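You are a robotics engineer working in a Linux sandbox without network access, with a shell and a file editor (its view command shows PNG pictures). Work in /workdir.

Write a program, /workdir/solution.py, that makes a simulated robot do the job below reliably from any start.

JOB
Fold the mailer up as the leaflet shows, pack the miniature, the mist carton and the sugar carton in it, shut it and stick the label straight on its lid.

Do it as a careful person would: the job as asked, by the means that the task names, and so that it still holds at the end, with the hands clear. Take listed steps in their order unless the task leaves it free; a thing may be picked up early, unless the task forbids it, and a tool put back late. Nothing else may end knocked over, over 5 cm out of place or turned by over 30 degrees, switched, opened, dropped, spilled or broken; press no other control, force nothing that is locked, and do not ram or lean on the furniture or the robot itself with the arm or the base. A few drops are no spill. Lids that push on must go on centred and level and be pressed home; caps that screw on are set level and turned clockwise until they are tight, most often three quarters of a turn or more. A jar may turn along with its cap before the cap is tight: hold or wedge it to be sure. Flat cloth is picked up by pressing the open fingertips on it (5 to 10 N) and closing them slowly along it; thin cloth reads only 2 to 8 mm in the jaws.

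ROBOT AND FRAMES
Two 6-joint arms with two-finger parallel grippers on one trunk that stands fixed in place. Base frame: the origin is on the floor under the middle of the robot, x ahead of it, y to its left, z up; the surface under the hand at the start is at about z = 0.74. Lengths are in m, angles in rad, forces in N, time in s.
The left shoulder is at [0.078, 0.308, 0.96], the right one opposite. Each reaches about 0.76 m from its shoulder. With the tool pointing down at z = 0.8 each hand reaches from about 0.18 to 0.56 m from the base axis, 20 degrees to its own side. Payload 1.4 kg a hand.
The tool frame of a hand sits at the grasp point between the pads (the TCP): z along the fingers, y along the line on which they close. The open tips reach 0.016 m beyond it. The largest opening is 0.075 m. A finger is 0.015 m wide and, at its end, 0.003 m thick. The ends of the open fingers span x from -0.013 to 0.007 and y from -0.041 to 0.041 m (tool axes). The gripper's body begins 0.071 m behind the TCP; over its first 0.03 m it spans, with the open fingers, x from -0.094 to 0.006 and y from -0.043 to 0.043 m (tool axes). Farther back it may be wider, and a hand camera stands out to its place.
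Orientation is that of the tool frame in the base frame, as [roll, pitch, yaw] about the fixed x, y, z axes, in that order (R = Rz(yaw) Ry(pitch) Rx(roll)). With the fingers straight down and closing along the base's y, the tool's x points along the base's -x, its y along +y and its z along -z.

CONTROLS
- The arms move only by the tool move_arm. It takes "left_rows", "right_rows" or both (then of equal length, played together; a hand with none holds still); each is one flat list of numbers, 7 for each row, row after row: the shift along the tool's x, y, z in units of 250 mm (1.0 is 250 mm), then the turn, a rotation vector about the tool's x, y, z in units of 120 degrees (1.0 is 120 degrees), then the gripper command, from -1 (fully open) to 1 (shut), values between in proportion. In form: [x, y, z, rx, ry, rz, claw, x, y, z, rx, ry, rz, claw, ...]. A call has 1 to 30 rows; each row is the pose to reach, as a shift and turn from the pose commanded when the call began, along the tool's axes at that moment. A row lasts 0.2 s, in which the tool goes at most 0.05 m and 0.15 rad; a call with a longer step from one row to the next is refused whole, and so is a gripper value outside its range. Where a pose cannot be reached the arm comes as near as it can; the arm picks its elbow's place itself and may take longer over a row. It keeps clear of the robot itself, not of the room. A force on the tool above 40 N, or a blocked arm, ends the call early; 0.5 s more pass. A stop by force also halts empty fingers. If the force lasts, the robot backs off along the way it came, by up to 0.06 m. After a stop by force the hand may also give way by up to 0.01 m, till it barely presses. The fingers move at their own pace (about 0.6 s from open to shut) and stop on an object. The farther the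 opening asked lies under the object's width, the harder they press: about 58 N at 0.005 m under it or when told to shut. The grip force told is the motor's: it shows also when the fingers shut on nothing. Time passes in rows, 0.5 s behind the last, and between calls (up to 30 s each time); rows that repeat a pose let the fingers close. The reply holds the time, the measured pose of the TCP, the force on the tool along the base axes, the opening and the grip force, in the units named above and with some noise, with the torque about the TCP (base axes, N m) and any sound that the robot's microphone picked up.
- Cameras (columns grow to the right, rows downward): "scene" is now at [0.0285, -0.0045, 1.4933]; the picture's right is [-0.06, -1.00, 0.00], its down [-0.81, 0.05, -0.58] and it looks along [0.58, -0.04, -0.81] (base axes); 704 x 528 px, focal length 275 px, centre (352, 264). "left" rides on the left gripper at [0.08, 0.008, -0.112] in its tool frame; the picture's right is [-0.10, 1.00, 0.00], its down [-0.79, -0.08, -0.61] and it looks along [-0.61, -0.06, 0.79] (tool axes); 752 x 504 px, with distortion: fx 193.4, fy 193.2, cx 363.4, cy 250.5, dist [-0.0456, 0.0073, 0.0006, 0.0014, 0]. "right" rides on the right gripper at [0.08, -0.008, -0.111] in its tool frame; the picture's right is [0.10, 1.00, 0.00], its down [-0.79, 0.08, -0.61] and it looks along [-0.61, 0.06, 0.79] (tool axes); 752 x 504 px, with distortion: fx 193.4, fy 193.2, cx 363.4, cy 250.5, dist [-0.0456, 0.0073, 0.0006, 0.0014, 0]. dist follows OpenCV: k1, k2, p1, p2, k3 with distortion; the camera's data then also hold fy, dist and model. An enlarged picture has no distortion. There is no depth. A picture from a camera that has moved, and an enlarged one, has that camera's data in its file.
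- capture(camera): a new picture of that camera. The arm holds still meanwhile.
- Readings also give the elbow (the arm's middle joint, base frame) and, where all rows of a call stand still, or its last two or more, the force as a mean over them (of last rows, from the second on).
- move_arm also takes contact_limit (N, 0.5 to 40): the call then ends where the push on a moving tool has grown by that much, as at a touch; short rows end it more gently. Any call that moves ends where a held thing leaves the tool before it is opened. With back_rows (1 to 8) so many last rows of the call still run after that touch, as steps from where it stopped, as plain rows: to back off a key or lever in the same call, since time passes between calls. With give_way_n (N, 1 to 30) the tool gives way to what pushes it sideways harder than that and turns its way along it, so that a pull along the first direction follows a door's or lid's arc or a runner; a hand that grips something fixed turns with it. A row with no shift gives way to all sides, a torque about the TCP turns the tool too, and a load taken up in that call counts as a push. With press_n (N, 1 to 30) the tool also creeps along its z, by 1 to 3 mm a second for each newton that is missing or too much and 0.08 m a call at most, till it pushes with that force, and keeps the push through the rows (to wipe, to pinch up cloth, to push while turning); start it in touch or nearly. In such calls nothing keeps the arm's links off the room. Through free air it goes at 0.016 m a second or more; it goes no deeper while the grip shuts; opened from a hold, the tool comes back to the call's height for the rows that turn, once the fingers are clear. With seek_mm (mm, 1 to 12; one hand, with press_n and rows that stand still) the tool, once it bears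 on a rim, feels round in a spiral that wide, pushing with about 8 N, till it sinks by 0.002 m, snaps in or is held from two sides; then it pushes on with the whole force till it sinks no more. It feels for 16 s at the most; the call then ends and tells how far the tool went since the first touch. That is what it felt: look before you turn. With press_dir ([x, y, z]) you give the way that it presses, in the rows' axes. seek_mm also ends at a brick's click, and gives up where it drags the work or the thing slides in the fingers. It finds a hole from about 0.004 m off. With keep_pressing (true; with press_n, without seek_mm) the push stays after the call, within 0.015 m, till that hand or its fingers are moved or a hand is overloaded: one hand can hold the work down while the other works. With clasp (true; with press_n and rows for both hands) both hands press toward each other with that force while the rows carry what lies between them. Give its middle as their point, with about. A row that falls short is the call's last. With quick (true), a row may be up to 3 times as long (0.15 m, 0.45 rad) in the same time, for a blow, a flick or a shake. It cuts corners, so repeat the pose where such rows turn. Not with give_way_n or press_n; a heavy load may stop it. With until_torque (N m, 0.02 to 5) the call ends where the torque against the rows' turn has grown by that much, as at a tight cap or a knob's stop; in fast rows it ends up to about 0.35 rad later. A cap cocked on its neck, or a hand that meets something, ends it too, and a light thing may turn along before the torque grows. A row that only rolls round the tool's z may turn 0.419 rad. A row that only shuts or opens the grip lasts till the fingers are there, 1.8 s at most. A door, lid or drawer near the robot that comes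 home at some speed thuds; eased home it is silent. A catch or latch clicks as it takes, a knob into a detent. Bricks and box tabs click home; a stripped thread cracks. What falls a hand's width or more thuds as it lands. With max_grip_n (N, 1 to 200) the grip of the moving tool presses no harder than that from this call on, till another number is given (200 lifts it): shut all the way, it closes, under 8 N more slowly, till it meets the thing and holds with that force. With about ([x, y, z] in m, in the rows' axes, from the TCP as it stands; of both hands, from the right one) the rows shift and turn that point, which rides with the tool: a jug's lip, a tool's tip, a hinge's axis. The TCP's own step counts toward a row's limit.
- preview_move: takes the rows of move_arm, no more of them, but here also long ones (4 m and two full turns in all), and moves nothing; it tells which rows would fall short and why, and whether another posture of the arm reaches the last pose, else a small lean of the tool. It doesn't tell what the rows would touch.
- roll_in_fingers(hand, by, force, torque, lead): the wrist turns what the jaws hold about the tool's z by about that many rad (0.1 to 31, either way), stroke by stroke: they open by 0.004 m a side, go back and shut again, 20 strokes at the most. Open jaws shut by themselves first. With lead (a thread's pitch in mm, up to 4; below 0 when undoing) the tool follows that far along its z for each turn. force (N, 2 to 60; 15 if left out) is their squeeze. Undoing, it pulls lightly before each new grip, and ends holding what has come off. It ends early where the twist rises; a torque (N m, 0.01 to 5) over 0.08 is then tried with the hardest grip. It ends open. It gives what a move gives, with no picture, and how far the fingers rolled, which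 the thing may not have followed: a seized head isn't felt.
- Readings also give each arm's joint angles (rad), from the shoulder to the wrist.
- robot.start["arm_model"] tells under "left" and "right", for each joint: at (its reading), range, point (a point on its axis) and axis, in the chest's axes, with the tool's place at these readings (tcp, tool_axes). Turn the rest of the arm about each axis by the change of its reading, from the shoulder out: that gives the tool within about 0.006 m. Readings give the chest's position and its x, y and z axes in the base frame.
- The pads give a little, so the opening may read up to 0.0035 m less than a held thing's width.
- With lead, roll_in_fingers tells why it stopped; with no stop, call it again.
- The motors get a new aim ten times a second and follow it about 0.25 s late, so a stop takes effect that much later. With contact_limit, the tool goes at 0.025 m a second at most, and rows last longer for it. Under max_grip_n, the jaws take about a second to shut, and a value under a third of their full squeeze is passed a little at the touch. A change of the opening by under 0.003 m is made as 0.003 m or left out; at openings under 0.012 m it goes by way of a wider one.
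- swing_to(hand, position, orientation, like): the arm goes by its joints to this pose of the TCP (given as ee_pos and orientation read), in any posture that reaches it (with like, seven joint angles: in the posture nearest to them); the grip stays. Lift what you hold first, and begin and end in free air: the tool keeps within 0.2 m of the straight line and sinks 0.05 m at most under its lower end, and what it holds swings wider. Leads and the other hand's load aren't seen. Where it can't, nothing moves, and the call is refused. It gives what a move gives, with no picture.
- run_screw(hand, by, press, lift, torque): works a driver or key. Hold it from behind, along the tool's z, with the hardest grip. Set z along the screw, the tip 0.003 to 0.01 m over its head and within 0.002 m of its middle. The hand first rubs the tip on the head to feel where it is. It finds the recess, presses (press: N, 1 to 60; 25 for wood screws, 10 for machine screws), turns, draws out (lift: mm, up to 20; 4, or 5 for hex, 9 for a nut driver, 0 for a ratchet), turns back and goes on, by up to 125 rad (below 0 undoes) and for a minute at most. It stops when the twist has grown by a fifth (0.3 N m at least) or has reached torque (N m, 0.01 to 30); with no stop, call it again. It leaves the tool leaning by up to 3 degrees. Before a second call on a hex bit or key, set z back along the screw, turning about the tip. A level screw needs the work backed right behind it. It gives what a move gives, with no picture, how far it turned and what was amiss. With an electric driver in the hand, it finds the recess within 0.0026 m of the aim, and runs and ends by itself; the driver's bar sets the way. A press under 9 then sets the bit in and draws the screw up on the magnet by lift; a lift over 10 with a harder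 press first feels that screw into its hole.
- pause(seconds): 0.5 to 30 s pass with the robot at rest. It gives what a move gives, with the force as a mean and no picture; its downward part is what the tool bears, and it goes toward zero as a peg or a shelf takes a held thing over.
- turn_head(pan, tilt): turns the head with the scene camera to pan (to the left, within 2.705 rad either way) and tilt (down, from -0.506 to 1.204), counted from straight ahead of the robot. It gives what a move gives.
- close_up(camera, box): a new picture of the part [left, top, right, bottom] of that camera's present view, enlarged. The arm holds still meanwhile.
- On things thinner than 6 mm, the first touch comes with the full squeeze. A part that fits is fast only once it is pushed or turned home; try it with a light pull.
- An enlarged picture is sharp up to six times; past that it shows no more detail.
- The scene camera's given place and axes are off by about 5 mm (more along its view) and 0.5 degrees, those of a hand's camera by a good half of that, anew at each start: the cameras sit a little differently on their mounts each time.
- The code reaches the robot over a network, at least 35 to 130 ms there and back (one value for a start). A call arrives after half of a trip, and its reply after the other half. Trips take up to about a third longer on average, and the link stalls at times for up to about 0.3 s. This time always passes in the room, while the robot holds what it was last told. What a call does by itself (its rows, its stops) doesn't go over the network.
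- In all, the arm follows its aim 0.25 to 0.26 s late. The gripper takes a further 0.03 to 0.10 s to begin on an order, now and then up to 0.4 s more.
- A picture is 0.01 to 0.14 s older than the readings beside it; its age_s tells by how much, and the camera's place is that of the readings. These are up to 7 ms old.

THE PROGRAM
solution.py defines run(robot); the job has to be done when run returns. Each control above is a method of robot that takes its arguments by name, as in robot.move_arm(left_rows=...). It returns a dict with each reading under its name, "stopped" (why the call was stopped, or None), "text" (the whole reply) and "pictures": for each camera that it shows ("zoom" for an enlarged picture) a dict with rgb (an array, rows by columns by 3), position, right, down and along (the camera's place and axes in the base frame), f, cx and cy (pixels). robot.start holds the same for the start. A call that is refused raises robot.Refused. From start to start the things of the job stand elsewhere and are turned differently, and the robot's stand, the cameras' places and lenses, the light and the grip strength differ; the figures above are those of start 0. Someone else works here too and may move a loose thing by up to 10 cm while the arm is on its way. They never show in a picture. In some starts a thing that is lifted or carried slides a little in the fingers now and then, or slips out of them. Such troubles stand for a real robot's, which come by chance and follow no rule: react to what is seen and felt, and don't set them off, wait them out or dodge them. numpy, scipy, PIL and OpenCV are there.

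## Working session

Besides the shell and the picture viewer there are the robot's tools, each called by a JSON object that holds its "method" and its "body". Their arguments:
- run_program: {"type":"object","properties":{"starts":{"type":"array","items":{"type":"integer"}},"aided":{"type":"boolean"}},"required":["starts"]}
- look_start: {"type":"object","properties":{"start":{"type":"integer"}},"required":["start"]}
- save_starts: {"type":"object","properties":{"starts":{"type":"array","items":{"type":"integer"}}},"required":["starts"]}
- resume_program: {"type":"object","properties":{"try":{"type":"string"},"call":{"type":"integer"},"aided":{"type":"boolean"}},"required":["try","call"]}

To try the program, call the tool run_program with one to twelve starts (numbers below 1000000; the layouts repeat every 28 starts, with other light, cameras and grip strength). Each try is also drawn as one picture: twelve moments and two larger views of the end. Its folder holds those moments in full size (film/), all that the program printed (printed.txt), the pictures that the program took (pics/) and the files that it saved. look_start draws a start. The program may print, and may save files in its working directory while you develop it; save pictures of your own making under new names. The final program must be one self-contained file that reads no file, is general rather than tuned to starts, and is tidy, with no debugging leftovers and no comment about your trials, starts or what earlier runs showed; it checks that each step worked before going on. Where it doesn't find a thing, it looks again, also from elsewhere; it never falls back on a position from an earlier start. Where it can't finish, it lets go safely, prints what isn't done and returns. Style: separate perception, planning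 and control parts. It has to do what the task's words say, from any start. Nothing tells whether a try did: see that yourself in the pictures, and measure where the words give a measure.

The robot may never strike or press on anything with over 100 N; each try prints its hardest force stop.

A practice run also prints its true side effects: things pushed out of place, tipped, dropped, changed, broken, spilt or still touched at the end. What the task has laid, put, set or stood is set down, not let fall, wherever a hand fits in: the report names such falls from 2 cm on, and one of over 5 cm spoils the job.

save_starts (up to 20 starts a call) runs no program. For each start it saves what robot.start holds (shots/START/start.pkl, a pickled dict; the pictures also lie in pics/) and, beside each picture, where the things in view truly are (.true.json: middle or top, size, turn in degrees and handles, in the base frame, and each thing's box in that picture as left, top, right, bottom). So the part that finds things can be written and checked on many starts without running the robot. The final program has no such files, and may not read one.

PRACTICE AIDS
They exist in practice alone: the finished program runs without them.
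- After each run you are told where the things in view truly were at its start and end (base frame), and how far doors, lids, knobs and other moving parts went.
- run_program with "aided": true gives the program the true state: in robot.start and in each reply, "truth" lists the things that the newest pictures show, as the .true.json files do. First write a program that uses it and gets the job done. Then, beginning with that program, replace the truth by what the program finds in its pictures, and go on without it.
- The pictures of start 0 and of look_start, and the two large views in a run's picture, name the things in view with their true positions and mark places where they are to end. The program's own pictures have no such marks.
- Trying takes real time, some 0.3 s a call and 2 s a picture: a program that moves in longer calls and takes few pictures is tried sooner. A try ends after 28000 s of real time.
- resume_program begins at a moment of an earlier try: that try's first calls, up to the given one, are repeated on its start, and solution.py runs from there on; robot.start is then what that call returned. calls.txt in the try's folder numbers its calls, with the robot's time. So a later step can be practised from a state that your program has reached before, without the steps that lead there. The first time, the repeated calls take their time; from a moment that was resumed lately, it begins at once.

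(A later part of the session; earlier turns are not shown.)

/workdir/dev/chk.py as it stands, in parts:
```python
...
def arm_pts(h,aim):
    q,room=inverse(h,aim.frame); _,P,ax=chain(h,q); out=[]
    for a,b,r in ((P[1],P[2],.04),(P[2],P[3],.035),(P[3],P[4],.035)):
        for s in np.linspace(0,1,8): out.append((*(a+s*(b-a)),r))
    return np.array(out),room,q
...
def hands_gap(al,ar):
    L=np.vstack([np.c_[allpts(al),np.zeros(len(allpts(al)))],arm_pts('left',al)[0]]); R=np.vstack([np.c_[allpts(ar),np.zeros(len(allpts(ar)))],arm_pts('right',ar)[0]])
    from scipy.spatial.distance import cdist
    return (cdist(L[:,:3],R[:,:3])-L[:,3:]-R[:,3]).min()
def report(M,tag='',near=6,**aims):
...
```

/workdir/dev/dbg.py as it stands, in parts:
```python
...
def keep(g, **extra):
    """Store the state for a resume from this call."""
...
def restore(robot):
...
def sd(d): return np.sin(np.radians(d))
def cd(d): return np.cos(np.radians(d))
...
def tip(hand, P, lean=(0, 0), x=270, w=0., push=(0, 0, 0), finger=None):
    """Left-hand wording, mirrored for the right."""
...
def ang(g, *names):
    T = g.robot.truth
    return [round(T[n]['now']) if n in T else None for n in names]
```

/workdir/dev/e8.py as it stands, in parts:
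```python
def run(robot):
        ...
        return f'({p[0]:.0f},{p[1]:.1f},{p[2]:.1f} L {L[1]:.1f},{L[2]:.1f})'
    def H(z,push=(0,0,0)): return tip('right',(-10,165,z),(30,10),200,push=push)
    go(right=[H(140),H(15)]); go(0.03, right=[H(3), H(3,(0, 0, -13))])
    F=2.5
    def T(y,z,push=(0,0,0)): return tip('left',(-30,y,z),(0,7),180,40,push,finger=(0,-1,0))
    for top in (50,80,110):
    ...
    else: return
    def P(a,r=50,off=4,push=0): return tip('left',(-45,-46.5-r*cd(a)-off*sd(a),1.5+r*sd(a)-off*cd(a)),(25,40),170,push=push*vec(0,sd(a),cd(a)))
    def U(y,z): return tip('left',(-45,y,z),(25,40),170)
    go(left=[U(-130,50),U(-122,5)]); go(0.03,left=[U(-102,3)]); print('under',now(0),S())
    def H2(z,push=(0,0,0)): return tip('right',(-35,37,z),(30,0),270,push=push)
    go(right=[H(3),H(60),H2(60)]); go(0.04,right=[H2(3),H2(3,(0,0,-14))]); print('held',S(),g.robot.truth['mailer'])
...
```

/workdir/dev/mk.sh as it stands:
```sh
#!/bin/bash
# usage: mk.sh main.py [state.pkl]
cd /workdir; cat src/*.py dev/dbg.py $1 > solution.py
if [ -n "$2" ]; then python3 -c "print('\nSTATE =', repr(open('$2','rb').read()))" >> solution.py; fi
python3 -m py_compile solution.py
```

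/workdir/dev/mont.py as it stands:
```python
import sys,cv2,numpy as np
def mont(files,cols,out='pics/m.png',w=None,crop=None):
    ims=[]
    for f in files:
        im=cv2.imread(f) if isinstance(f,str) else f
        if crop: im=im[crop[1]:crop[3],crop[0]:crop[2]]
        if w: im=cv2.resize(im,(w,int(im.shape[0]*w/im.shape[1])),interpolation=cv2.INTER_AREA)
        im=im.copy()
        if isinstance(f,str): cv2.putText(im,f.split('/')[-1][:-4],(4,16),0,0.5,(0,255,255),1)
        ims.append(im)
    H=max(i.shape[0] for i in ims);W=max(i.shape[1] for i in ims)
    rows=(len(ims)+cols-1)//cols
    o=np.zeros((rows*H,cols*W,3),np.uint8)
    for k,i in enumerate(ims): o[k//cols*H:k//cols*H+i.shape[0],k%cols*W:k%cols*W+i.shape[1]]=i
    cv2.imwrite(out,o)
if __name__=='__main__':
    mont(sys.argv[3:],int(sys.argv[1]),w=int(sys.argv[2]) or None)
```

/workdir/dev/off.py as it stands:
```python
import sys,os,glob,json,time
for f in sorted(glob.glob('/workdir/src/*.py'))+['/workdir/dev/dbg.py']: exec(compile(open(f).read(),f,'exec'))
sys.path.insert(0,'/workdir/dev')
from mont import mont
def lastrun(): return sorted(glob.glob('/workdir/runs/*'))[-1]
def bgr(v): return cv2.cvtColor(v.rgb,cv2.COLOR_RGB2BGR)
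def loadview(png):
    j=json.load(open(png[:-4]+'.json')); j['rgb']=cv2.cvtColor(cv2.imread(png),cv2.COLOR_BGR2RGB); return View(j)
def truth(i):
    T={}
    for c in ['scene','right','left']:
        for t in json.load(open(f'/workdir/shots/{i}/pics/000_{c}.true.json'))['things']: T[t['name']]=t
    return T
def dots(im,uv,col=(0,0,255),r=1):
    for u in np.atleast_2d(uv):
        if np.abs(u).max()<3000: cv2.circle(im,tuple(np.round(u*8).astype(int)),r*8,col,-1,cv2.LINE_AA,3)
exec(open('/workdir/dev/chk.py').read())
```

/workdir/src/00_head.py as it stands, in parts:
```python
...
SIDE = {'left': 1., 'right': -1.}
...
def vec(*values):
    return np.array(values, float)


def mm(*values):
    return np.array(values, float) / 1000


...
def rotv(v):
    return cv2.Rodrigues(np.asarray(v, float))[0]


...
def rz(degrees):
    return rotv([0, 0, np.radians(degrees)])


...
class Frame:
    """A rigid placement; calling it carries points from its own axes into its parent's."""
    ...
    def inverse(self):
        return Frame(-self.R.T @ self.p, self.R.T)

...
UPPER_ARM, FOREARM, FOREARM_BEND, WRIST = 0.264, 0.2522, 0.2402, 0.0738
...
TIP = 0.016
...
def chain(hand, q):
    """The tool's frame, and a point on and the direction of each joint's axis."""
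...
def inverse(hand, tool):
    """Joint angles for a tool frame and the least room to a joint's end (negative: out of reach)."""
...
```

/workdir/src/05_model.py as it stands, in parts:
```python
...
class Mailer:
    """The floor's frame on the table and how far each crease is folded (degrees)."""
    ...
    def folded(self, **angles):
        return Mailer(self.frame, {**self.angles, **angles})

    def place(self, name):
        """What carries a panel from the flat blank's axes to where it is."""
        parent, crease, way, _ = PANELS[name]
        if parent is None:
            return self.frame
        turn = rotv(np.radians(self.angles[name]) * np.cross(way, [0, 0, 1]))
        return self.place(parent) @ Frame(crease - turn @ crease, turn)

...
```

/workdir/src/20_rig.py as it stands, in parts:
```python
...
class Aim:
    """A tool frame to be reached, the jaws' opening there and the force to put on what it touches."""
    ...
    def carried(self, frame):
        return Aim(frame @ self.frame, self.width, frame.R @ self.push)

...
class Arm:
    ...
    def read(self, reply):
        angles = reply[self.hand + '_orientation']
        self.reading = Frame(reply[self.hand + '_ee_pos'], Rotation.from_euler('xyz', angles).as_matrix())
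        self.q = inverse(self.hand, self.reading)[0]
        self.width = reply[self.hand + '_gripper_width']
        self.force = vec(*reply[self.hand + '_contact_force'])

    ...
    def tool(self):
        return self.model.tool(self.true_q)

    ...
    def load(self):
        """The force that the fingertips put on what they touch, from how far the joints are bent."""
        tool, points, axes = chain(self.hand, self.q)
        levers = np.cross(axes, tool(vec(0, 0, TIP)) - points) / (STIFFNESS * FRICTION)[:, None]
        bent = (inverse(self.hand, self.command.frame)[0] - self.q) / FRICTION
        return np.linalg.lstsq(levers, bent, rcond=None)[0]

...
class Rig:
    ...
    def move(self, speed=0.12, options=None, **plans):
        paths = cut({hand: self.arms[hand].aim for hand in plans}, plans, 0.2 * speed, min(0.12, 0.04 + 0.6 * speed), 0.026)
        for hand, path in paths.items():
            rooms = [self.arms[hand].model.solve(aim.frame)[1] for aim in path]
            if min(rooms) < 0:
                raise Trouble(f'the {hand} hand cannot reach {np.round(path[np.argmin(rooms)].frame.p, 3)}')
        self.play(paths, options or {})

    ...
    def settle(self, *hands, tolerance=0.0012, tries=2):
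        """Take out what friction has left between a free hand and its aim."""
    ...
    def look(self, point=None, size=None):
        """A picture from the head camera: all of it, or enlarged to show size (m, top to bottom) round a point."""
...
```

```bash
cd /workdir && cat > /tmp/a.py <<'E'
exec(open('/workdir/dev/off.py').read())
import re
D=pickle.load(open('runs/014_start5/prev.pkl','rb'))+pickle.load(open('runs/022_start5/prev.pkl','rb'))
def links(h,f):
    q=inverse(h,f)[0]; s=SIDE[h]; tool,P,ax=chain(h,q); A=rotv([0,0,-s*q[0]])
    B=A@rotv([0,q[1]+q[2]+q[3],0])
    return [Frame(P[2],A@rotv([0,q[1]+q[2]-FOREARM_BEND,0])),Frame(P[4],B),Frame(P[4],B@rotv([-s*(q[4]-np.pi/2),0,0])),tool]
S=[];Y=[]
for t,fl,fr,W in D:
    m=re.findall(r'row (\d+): ([^;]*)',t)
    if any('other arm' not in b for a,b in m): continue
    k=min([int(a) for a,b in m]) if m else 31
    idx=[(k-1,1)] if k<31 else []
    idx+=[(i,0) for i in range(k-2,-1,-2)][:8]
    for i,y in idx: S.append([links('left',Frame(*fl[i])),links('right',Frame(*fr[i]))]); Y.append(y)
Y=np.array(Y); Pp=np.array([[[f.p for f in a] for a in s] for s in S]); Rr=np.array([[[f.R for f in a] for a in s] for s in S]); print(len(Y),Y.sum())
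sp=[(0,0,0,z,33) for z in (0,50,100,140,180,215,250)]+[(1,0,0,-74,35),(1,0,25,-74,30),(1,0,-25,-74,30),(1,-30,0,0,32),(1,-60,0,0,32),(1,-40,0,-40,25),(1,0,0,0,30),(2,0,0,20,30),(2,0,0,50,30)]
sp+=[(3,x,y,-85,20) for x in (-80,-44,-10) for y in (-28,28)]+[(3,80,0,-112,15),(3,30,0,-120,8),(3,-70,0,-55,20),(3,-20,0,-45,20),(3,-10,0,-10,8)]
L=np.array([s[0] for s in sp]); X=np.array([s[1:] for s in sp],float)/1000; X0=X.copy()
def ev(X):
    C=Pp[:,:,L]+np.einsum('nhkij,kj->nhki',Rr[:,:,L],X[:,:3]); d=C[:,0,:,None]-C[:,1,None]; n=np.linalg.norm(d,axis=3); G=n-X[:,3][:,None]-X[:,3][None]
    f=G.reshape(len(G),-1).argmin(1); i,j=f//len(L),f%len(L); a=np.arange(len(G)); return G[a,i,j],i,j,d[a,i,j]/n[a,i,j][:,None]
v=0
for it in range(700):
    g,i,j,u=ev(X); w=np.where(Y==1,3.*np.clip(g/0.004+.3,0,1),-np.clip(-g/0.004+.3,0,1)); a=np.nonzero(w)[0]
    G=np.zeros_like(X)
    np.add.at(G,i[a],w[a,None]*np.c_[np.einsum('nij,ni->nj',Rr[a,0,L[i[a]]],u[a]),-np.ones(len(a))])
    np.add.at(G,j[a],w[a,None]*np.c_[-np.einsum('nij,ni->nj',Rr[a,1,L[j[a]]],u[a]),-np.ones(len(a))])
    G+=(X-X0)*25; v=.9*v+.1*G*G; X=X-(0.0006 if it<500 else 0.0002)*G/(np.sqrt(v)+1); X[:,3]=np.maximum(X[:,3],0.002)
g=ev(X)[0]*1000; print('fail',np.percentile(g[Y==1],[5,50,90,95,99,100]),'free',np.percentile(g[Y==0],[0,1,2,5]))
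print([(int(l),*[int(v) for v in np.round(x*1000)]) for l,x in zip(L,X)])
pickle.dump((L,X),open('dev/spheres.pkl','wb'))
E
time python3 /tmp/a.py
```

```text
7431 275
fail [-8.1879  2.6507 16.2821 20.9045 27.6046 36.1674] free [-16.5914  -8.1578  -5.3231  -1.8253]
[(0, 10, -47, 6, 16), (0, 53, -24, 51, 10), (0, 17, 20, 91, 16), (0, 14, -40, 122, 6), (0, 3, -8, 143, 7), (0, -15, 10, 245, 2), (0, -15, 10, 246, 2), (1, -25, 8, -99, 5), (1, 9, 25, -101, 2), (1, 7, -26, -99, 2), (1, -66, 39, 2, 8), (1, -101, 11, 20, 14), (1, -40, -38, -40, 6), (1, -7, -25, 20, 3), (2, 3, 11, 9, 2), (2, -17, -10, 50, 2), (3, -107, -41, -81, 8), (3, -104, 36, -89, 8), (3, -55, -58, -72, 5), (3, -30, 17, -80, 3), (3, -4, -39, -83, 6), (3, -27, 63, -99, 4), (3, 86, -4, -116, 9), (3, 16, 48, -152, 5), (3, -80, -24, -31, 6), (3, -42, 12, -44, 5), (3, -24, 22, 16, 9)]
real	2m45.501s
user	2m6.396s
sys	0m29.555s
```

```bash
cd /workdir && python3 - <<'E'
s=open('dev/chk.py').read()
s=s.replace("((P[1],P[2],.04),(P[2],P[3],.035),(P[3],P[4],.035))","((P[1],P[2],.04),(P[2],P[3],.033),(P[3],P[4],.03),(P[4],P[4]+SIDE[h]*ax[4]*0.085,.03))")
open('dev/chk.py','w').write(s)
E
cat > /tmp/a.py <<'E'
exec(open('/workdir/dev/off.py').read())
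import re
D=pickle.load(open('runs/022_start5/prev.pkl','rb'))[:450]
res=[]
for t,fl,fr,W in D:
    m=re.findall(r'row (\d+): ([^;]*)',t)
    if not m or any('other arm' not in b for a,b in m): continue
    k=min([int(a) for a,b in m])
    if k>1: res.append(hands_gap(Aim(Frame(*fl[k-1]),W['left']),Aim(Frame(*fr[k-1]),W['right']))*1000)
print(len(res),np.percentile(res,[0,5,25,50,75,90,95,100]))
B=Frame([0.425,-0.045,0.74],rz(-96)); M=Mailer(B)
for lean,x,px in (((30,10),200,-10),((35,10),270,-50),((40,10),230,-60)):
 for lx,ll,lp in ((180,0,-30),(180,0,-70),(200,0,-70)):
  R=tip('right',(px,165,3),lean,x,push=(0,0,-13)).carried(B)
  for z in (30,100):
    L=tip('left',(lp,-113+z*z/380,z),(ll,7),lx,40,(0,2.5,0),finger=(0,-1,0)).carried(B)
    report(M,f'{lean} {x} {lx} {lp} {z}',left=L,right=R,near=-5)
E
python3 /tmp/a.py
```

```text
145 [-35.6038 -24.4581 -12.4419  -3.4803   1.4623   4.3531   9.6747  16.7619]
(30, 10) 200 180 -30 30 | l room 0.80 tbl 46 | r room 0.58 tbl 13 | gap 41 cmd 17
(30, 10) 200 180 -30 100 | l room 0.53 tbl 116 | r room 0.58 tbl 13 | gap 4 cmd 18
(30, 10) 200 180 -70 30 | l room 0.88 tbl 46 | r room 0.58 tbl 13 | gap 69 cmd 50
(30, 10) 200 180 -70 100 | l room 0.61 tbl 116 | r room 0.58 tbl 13 | gap 44 cmd 54
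(30, 10) 200 200 -70 30 | l room 0.87 tbl 45 | r room 0.58 tbl 13 | gap 69 cmd 54
(30, 10) 200 200 -70 100 | l room 0.60 tbl 115 | r room 0.58 tbl 13 | gap 48 cmd 64
(35, 10) 270 180 -30 30 | l room 0.80 tbl 46 | r room 0.55 tbl 13 | gap 87 cmd 75
(35, 10) 270 180 -30 100 | l room 0.53 tbl 116 | r room 0.55 tbl 13 | gap 71 cmd 79
(35, 10) 270 180 -70 30 | l room 0.88 tbl 46 | r room 0.55 tbl 13 | gap 117 cmd 110
(35, 10) 270 180 -70 100 | l room 0.61 tbl 116 | r room 0.55 tbl 13 | gap 113 cmd 120
(35, 10) 270 200 -70 30 | l room 0.87 tbl 45 | r room 0.55 tbl 13 | gap 112 cmd 121
(35, 10) 270 200 -70 100 | l room 0.60 tbl 115 | r room 0.55 tbl 13 | gap 122 cmd 132
(40, 10) 230 180 -30 30 | l room 0.80 tbl 46 | r room 0.74 tbl 10 | gap 92 cmd 77
(40, 10) 230 180 -30 100 | l room 0.53 tbl 116 | r room 0.74 tbl 10 | gap 72 cmd 77
(40, 10) 230 180 -70 30 | l room 0.88 tbl 46 | r room 0.74 tbl 10 | gap 128 cmd 117
(40, 10) 230 180 -70 100 | l room 0.61 tbl 116 | r room 0.74 tbl 10 | gap 113 cmd 119
(40, 10) 230 200 -70 30 | l room 0.87 tbl 45 | r room 0.74 tbl 10 | gap 133 cmd 123
(40, 10) 230 200 -70 100 | l room 0.60 tbl 115 | r room 0.74 tbl 10 | gap 122 cmd 129
```

```bash
cd /workdir && sed -i "s/tip('right',(-10,165,z),(30,10),200/tip('right',(-45,165,z),(35,10),270/; s/tip('left',(-30,y,z),(0,7)/tip('left',(-45,y,z),(0,7)/" dev/e8.py && cat > /tmp/a.py <<'E'
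exec(open('/workdir/dev/off.py').read())
B=Frame([0.425,-0.045,0.74],rz(-96)); M=Mailer(B)
H=tip('right',(-45,37,3),(35,0),270,push=(0,0,-14)).carried(B)
for a in (10,70,130,178):
    r=50;off=4
    P=(-55,-46.5-r*cd(a)-off*sd(a),1.5+r*sd(a)-off*cd(a))
    A=tip('left',P,(30,40),190,push=(0,sd(a),cd(a)*(6 if a>170 else 1))).carried(B)
    report(M.folded(front=a),f'a={a}',left=A,right=H)
E
python3 /tmp/a.py; sed -i "s/tip('right',(-35,37,z),(30,0)/tip('right',(-45,37,z),(35,0)/; s/(-45,-46.5-r\*cd(a)-off\*sd(a),1.5+r\*sd(a)-off\*cd(a)),(25,40),170/(-55,-46.5-r*cd(a)-off*sd(a),1.5+r*sd(a)-off*cd(a)),(30,40),190/; s/(-45,y,z),(25,40),170/(-55,y,z),(30,40),190/" dev/e8.py; dev/mk.sh dev/e8.py runs/006_start5/state36.pkl
```

```text
a=10 | l room 0.53 tbl 12 front:-1 | r room 0.96 tbl 14 | gap 111 cmd 117
a=70 | l room 0.62 tbl 53 front:3 | r room 0.96 tbl 14 | gap 102 cmd 120
a=130 | l room 0.78 tbl 49 | r room 0.96 tbl 14 | gap 85 cmd 106
a=178 | l room 0.86 tbl 13 | r room 0.96 tbl 14 | gap 87 cmd 111
```

{"method": "resume_program", "body": {"try": "006_start5", "call": 36, "aided": true}}

```text
start 5: the program ran to its end; ended at 107 s after 53 calls; force stops 0; side effects: gs box lid is still touched; picture: runs/023_start5/film.png
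truly, at the start (base frame, m): mailer middle [0.425, -0.045, 0.741], turned -96.0 degrees; miniature middle [0.374, 0.265, 0.75], turned -5.0 degrees; mailer inside top [0.429, -0.046, 0.743], turned -96.0 degrees; mist carton middle [0.59, 0.196, 0.748], turned -11.0 degrees; sugar carton middle [0.428, 0.373, 0.748], turned 153.0 degrees; label middle [0.407, -0.37, 0.815], turned -101.0 degrees; label feeder middle [0.456, -0.38, 0.777], turned -101.0 degrees; mailer right inner wall middle [0.405, -0.244, 0.741], turned to -0.0 degrees (shut 90.0, open 0.0); mailer right wall top middle [0.409, -0.208, 0.741], turned to -0.0 degrees (shut 90.0, open 0.0); mailer right front ear middle [0.336, -0.147, 0.741], turned to -0.0 degrees (shut 90.0, open 0.0); mailer right outer wall middle [0.412, -0.172, 0.741], turned to -0.0 degrees (shut 90.0, open 0.0); mailer right back ear middle [0.492, -0.163, 0.741], turned to 0.0 degrees (shut 90.0, open 0.0)
truly, at the end (base frame, m): mailer middle [0.424, -0.045, 0.742], turned -96.0 degrees; miniature middle [0.374, 0.265, 0.75], turned -5.0 degrees; mailer inside top [0.428, -0.045, 0.743], turned -96.0 degrees; mist carton middle [0.59, 0.196, 0.748], turned -11.0 degrees; sugar carton middle [0.428, 0.373, 0.748], turned 153.0 degrees; label middle [0.407, -0.37, 0.815], turned -101.0 degrees; mailer right lid wing middle [0.57, -0.166, 0.742], turned to 0.1 degrees (shut 90.0, open 0.0); mailer lid middle [0.582, -0.061, 0.741], turned to 0.0 degrees (shut 90.0, open 0.0); mailer tuck flap middle [0.656, -0.068, 0.742], turned to 0.1 degrees (shut 90.0, open 0.0); mailer back wall middle [0.504, -0.053, 0.742], turned to -0.0 degrees (shut 90.0, open 0.0); mailer right back ear middle [0.491, -0.162, 0.742],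 turned to 0.0 degrees (shut 90.0, open 0.0); mailer front wall middle [0.345, -0.037, 0.742], turned to -0.0 degrees (shut 90.0, open 0.0); mailer left front ear middle [0.357, 0.072, 0.742], turned to 0.2 degrees (shut 90.0, open 0.0); mailer left lid wing middle [0.591, 0.045, 0.742], turned to 0.0 degrees (shut 90.0, open 0.0); mailer right outer wall middle [0.411, -0.171, 0.742], turned to 0.2 degrees (shut 90.0, open 0.0); mailer left outer wall middle [0.437, 0.081, 0.742], turned to 0.5 degrees (shut 90.0, open 0.0)
truly, parts that move: mailer right inner wall turns from 90 (shut) to 0 (open) degrees: -0 at the start, -0 to -0 on the way, 0 at the end; mailer right wall top turns from 90 (shut) to 0 (open) degrees: -0 at the start, -0 to -0 on the way, 0 at the end; mailer right front ear turns from 90 (shut) to 0 (open) degrees: -0 at the start, -0.1 to -0 on the way, -0 at the end; mailer right outer wall turns from 90 (shut) to 0 (open) degrees: -0 at the start, -0.1 to 0.2 on the way, 0.2 at the end; mailer right back ear turns from 90 (shut) to 0 (open) degrees: 0 at the start, 0 to 0.1 on the way, 0 at the end; mailer right lid wing turns from 90 (shut) to 0 (open) degrees: 0 at the start, 0 to 0.1 on the way, 0.1 at the end; mailer lid turns from 90 (shut) to 0 (open) degrees: -0 at the start, -0 to 12.5 on the way, 0 at the end; mailer tuck flap turns from 90 (shut) to 0 (open) degrees: -0 at the start, -0 to 0.1 on the way, 0.1 at the end
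far 50 (-46,-120.0,0.6 L 0.3,-1.8)(-48,-112.9,0.9 L 2.9,-2.1)(-48,-107.3,49.7 L 2.0,1.9)[2, 6, 8] [1, -1, 0] [0.345, -0.037, 0.742]
far 80 (-45,-118.3,0.7 L 0.9,-3.8)(-47,-113.2,1.0 L 2.8,-2.0)(-47,-97.8,79.6 L 2.1,1.5)[4, 10, 12] [0, -1, 1] [0.345, -0.037, 0.742]
far 110 (-43,-120.0,0.5 L 0.0,-2.2)(-45,-113.6,0.9 L 2.7,-1.8)(-40,-66.2,116.9 L 0.2,-0.6)[0, 0, 0] [0, 0, 0] [0.345, -0.037, 0.742]
```

```bash
cd /workdir && cat > dev/e8.py <<'E'

def run(robot):
    g, st = restore(robot); B = st['blank']
    def go(speed=0.1, **k): g.move(speed=speed, **{h: [a.carried(B) for a in v] for h, v in k.items()})
    def S(*n): g.look(B(mm(-70,-20,0)),0.25); return ang(g,*n),g.robot.truth['mailer']['tilt']
    CH=('left outer wall','left wall top','left inner wall','left front ear','front wall')
    a=g.arms['left']
    def now(d=None):
        f=0 if d is None else np.sign(a.tool.R[:,1]@B.R@vec(*d)); p=B.inverse()(a.tool(vec(0,f*(a.width/2+.0015),TIP)))*1000; L=B.R.T@a.load
        return f'({p[0]:.0f},{p[1]:.0f},{p[2]:.1f} L {L[0]:.1f},{L[1]:.1f},{L[2]:.1f})'
    def H(z,push=(0,0,0)): return tip('right',(-20,-20,z),(20,0),270,push=push)
    go(right=[H(140),H(15)]); go(0.03, right=[H(3), H(3,(0, 0, -13))])
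    D=(-1,0,0)
    def T(x,z,push=(0,0,0),t=8): return tip('left',(x,-25,z),(t,0),270,40,push,finger=D)
    def E(th,F=3):
        M=Mailer(Frame(),dict(outerL=th*.8,topL=th,innerL=th)); f=M.place('innerL'); p=f(mm(-232,0,0.5))*1000
        return T(p[0],p[2],F*(f.R@vec(1,0,0)+vec(1,0,0))/2)
    go(left=[T(-238, 100), T(-238, 10)]); g.settle('left')
    go(0.03, left=[T(-238, 0.5)])
    go(0.02, left=[T(-232, 0.5), T(-232, 0.5, (1, 0, 0)), T(-232, 0.5, (3, 0, 0))]); print(now(D))
    for seg in ((3,6,9),(12,15),(18,),(21,)):
        go(0.04, left=[E(t) for t in seg]); print(seg[-1],now(D),S(*CH))
    go(0.05,left=[E(21,0),E(17,0),E(12,0),T(-245,40)]); print('free',S(*CH))
    def H1(z,push=(0,0,0)): return tip('right',(-105,0,z),(20,0),270,push=push)
    go(right=[H(3),H(20),H1(20)]); go(0.04,right=[H1(3),H1(3,(0,0,-10))])
    def U(x,y,z=3): return tip('left',(x,y,z),(45,40),225)
    go(left=[T(-250,60),U(-240,-60,60),U(-240,-60,8)]); go(0.04,left=[U(-235,-55),U(-212,-28)]); print('under',now(),S(*CH))
    for P in ((-160,-30),(-125,-35),(-117,-60),(-112,-88),(-90,-97),(-45,-98)):
        go(0.05,left=[U(*P)]); print(P,now(),S(*CH))
    def H2(z,push=(0,0,0)): return tip('right',(-30,0,z),(35,0),270,push=push)
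    go(right=[H1(3),H1(40),H2(40)]); go(0.04,right=[H2(3),H2(3,(0,0,-16))]); print('held',S(*CH),g.robot.truth['mailer'])
    keep(g,blank=B)
    def P(a,r=52,off=4,push=0): return tip('left',(-45,-46.5-r*cd(a)-off*sd(a),1.5+r*sd(a)-off*cd(a)),(40,40),215,push=push*vec(0,sd(a),cd(a)))
    last=0
    for b in (15,30,50,70,90,110):
        go(0.04,left=[P(c,push=2) for c in np.linspace(last,b,4)[1:]]); last=b; print(b,now(),S('front wall','back wall'))
    go(0.08,left=[P(b) for b in (110,90,60,30)]); print('free',now(),S('front wall'))
    keep(g,blank=B)
E
dev/mk.sh dev/e8.py runs/006_start5/state36.pkl
```

```text
(no output)
```

{"method": "resume_program", "body": {"try": "006_start5", "call": 36, "aided": true}}

```text
start 5: the program crashed; ended at 96 s after 40 calls; force stops 1, the hardest at 50 N; side effects: gs box right side is still touched; picture: runs/024_start5/film.png
truly, at the start (base frame, m): mailer middle [0.425, -0.045, 0.741], turned -96.0 degrees; miniature middle [0.374, 0.265, 0.75], turned -5.0 degrees; mailer inside top [0.429, -0.046, 0.743], turned -96.0 degrees; mist carton middle [0.59, 0.196, 0.748], turned -11.0 degrees; sugar carton middle [0.428, 0.373, 0.748], turned 153.0 degrees; label middle [0.407, -0.37, 0.815], turned -101.0 degrees; label feeder middle [0.456, -0.38, 0.777], turned -101.0 degrees; mailer right inner wall middle [0.405, -0.244, 0.741], turned to -0.0 degrees (shut 90.0, open 0.0); mailer right wall top middle [0.409, -0.208, 0.741], turned to -0.0 degrees (shut 90.0, open 0.0); mailer right front ear middle [0.336, -0.147, 0.741], turned to -0.0 degrees (shut 90.0, open 0.0); mailer right outer wall middle [0.412, -0.172, 0.741], turned to -0.0 degrees (shut 90.0, open 0.0); mailer right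 back ear middle [0.492, -0.163, 0.741], turned to 0.0 degrees (shut 90.0, open 0.0)
truly, at the end (base frame, m): mailer middle [0.425, -0.045, 0.741], turned -96.0 degrees; miniature middle [0.374, 0.265, 0.75], turned -5.0 degrees; mailer inside top [0.429, -0.045, 0.743], turned -96.0 degrees; mist carton middle [0.59, 0.196, 0.748], turned -11.0 degrees; sugar carton middle [0.428, 0.373, 0.748], turned 153.0 degrees; label middle [0.407, -0.37, 0.815], turned -101.0 degrees; mailer right outer wall middle [0.412, -0.171, 0.741], turned to -0.0 degrees (shut 90.0, open 0.0); mailer right wall top middle [0.409, -0.208, 0.741], turned to 0.0 degrees (shut 90.0, open 0.0); mailer right front ear middle [0.336, -0.147, 0.742], turned to 0.0 degrees (shut 90.0, open 0.0); mailer right back ear middle [0.492, -0.162, 0.742], turned to 0.0 degrees (shut 90.0, open 0.0); mailer left inner wall middle [0.445, 0.154, 0.746], turned to -1.6 degrees (shut 90.0, open 0.0); mailer right inner wall middle [0.405, -0.244, 0.742], turned to -0.0 degrees (shut 90.0, open 0.0); mailer left wall top middle [0.441, 0.118, 0.742], turned to 6.8 degrees (shut 90.0, open 0.0); mailer left front ear middle [0.358, 0.073, 0.742], turned to 0.0 degrees (shut 90.0, open 0.0); mailer front wall middle [0.346, -0.037, 0.742], turned to 0.0 degrees (shut 90.0, open 0.0); mailer left outer wall middle [0.437, 0.082, 0.742], turned to 0.2 degrees (shut 90.0, open 0.0)
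truly, parts that move: mailer right inner wall turns from 90 (shut) to 0 (open) degrees: -0 at the start, -0 to -0 on the way, -0 at the end; mailer right wall top turns from 90 (shut) to 0 (open) degrees: -0 at the start, -0 to -0 on the way, 0 at the end; mailer right front ear turns from 90 (shut) to 0 (open) degrees: -0 at the start, -0 to -0 on the way, 0 at the end; mailer right outer wall turns from 90 (shut) to 0 (open) degrees: -0 at the start, -0 to -0 on the way, -0 at the end; mailer right back ear turns from 90 (shut) to 0 (open) degrees: 0 at the start, 0 to 0 on the way, 0 at the end; mailer front wall turns from 90 (shut) to 0 (open) degrees: 0 at the start, 0 to 0 on the way, 0 at the end; mailer back wall turns from 90 (shut) to 0 (open) degrees: -0 at the start, -0 to -0 on the way, 0 at the end; mailer left front ear turns from 90 (shut) to 0 (open) degrees: -0 at the start, -0 to -0 on the way, 0 at the end
(-232,-23,0.5 L 3.8,-0.0,-2.1)
9 (-226,-23,38.4 L 3.0,-0.4,2.1) ([8, 9, 8, 0, 0], 0)
15 (-215,-23,61.3 L 2.7,-0.6,1.7) ([13, 14, 13, 0, 0], 0)
18 (-207,-23,70.7 L 2.4,-0.4,1.2) ([14, 22, 15, 0, 0], 0)
21 (-187,-25,79.0 L 0.2,-0.1,3.2) ([0, 7, -2, 0, 0], 0)
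free ([0, 7, -2, 0, 0], 0)
Traceback (most recent call last):
  File "solution.py", line 744, in run
    go(left=[T(-250,60),U(-240,-60,60),U(-240,-60,8)]); go(0.04,left=[U(-235,-55),U(-212,-28)]); print('under',now(),S(*CH))
                                                        ~~^^^^^^^^^^^^^^^^^^^^^^^^^^^^^^^^^^^^^
  File "solution.py", line 721, in go
    def go(speed=0.1, **k): g.move(speed=speed, **{h: [a.carried(B) for a in v] for h, v in k.items()})
                            ~~~~~~^^^^^^^^^^^^^^^^^^^^^^^^^^^^^^^^^^^^^^^^^^^^^^^^^^^^^^^^^^^^^^^^^^^^^
  File "solution.py", line 523, in move
    self.play(paths, options or {})
    ~~~~~~~~~^^^^^^^^^^^^^^^^^^^^^^
  File "solution.py", line 540, in play
    raise Trouble(f"a move was stopped ({self.reply['stopped']})")
<run_path>.Trouble: a move was stopped (stopped in row 6 (left hand): the force on the tool passed its limit at 50 N (the readings are from after the stop); the commanded pose is now the measured one)
```

```bash
cd /workdir && ls -la . src dev && wc -l src/* dev/*.py
```

```text
.:
total 84
drwxr-xr-x  9 agent agent  4096 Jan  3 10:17 .
drwxr-xr-x 22 root  root   4096 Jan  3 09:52 ..
drwxr-xr-x  2 agent agent  4096 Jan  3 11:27 __pycache__
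drwxr-xr-x  2 agent agent  4096 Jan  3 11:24 dev
drwxr-xr-x  2 agent agent  4096 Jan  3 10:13 pics
drwxr-xr-x 25 agent agent  4096 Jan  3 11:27 runs
drwxr-xr-x 22 agent agent  4096 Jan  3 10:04 shots
-rw-r--r--  1 agent agent 44307 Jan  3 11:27 solution.py
drwxr-xr-x  2 agent agent  4096 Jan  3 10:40 src
drwxr-xr-x  3 agent agent  4096 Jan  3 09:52 start0

dev:
total 84
drwxr-xr-x 2 agent agent 4096 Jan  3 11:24 .
drwxr-xr-x 9 agent agent 4096 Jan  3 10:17 ..
-rw-r--r-- 1 agent agent 3281 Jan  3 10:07 base.py
-rw-r--r-- 1 agent agent 2577 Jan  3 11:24 chk.py
-rw-r--r-- 1 agent agent 5105 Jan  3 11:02 dbg.py
-rw-r--r-- 1 agent agent 1525 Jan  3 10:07 e1.py
-rw-r--r-- 1 agent agent 1658 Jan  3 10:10 e2.py
-rw-r--r-- 1 agent agent 1075 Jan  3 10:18 e3.py
-rw-r--r-- 1 agent agent 1257 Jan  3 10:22 e4.py
-rw-r--r-- 1 agent agent 1924 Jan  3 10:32 e5.py
-rw-r--r-- 1 agent agent 1405 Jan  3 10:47 e6.py
-rw-r--r-- 1 agent agent 1134 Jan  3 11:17 e7.py
-rw-r--r-- 1 agent agent 2565 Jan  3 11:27 e8.py
-rw-r--r-- 1 agent agent  756 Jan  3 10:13 geom.py
-rw-r--r-- 1 agent agent 1671 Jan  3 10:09 kin.py
-rwxr-xr-x 1 agent agent  237 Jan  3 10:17 mk.sh
-rw-r--r-- 1 agent agent  811 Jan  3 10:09 mont.py
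-rw-r--r-- 1 agent agent  844 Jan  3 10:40 off.py
-rwxr-xr-x 1 agent agent  168 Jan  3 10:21 show.sh
-rw-r--r-- 1 agent agent 1299 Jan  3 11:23 spheres.pkl

src:
total 48
drwxr-xr-x 2 agent agent 4096 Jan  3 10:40 .
drwxr-xr-x 9 agent agent 4096 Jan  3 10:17 ..
-rw-r--r-- 1 agent agent 6509 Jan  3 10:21 00_head.py
-rw-r--r-- 1 agent agent 4193 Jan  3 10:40 05_model.py
-rw-r--r-- 1 agent agent 6580 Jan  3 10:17 10_see.py
-rw-r--r-- 1 agent agent 8509 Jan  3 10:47 20_rig.py
-rw-r--r-- 1 agent agent 2285 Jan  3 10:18 30_job.py
  187 src/00_head.py
   80 src/05_model.py
  126 src/10_see.py
  182 src/20_rig.py
   43 src/30_job.py
   83 dev/base.py
   42 dev/chk.py
   99 dev/dbg.py
   22 dev/e1.py
   34 dev/e2.py
   21 dev/e3.py
   17 dev/e4.py
   32 dev/e5.py
   25 dev/e6.py
   20 dev/e7.py
   38 dev/e8.py
    9 dev/geom.py
   42 dev/kin.py
   17 dev/mont.py
   17 dev/off.py
 1136 total
```

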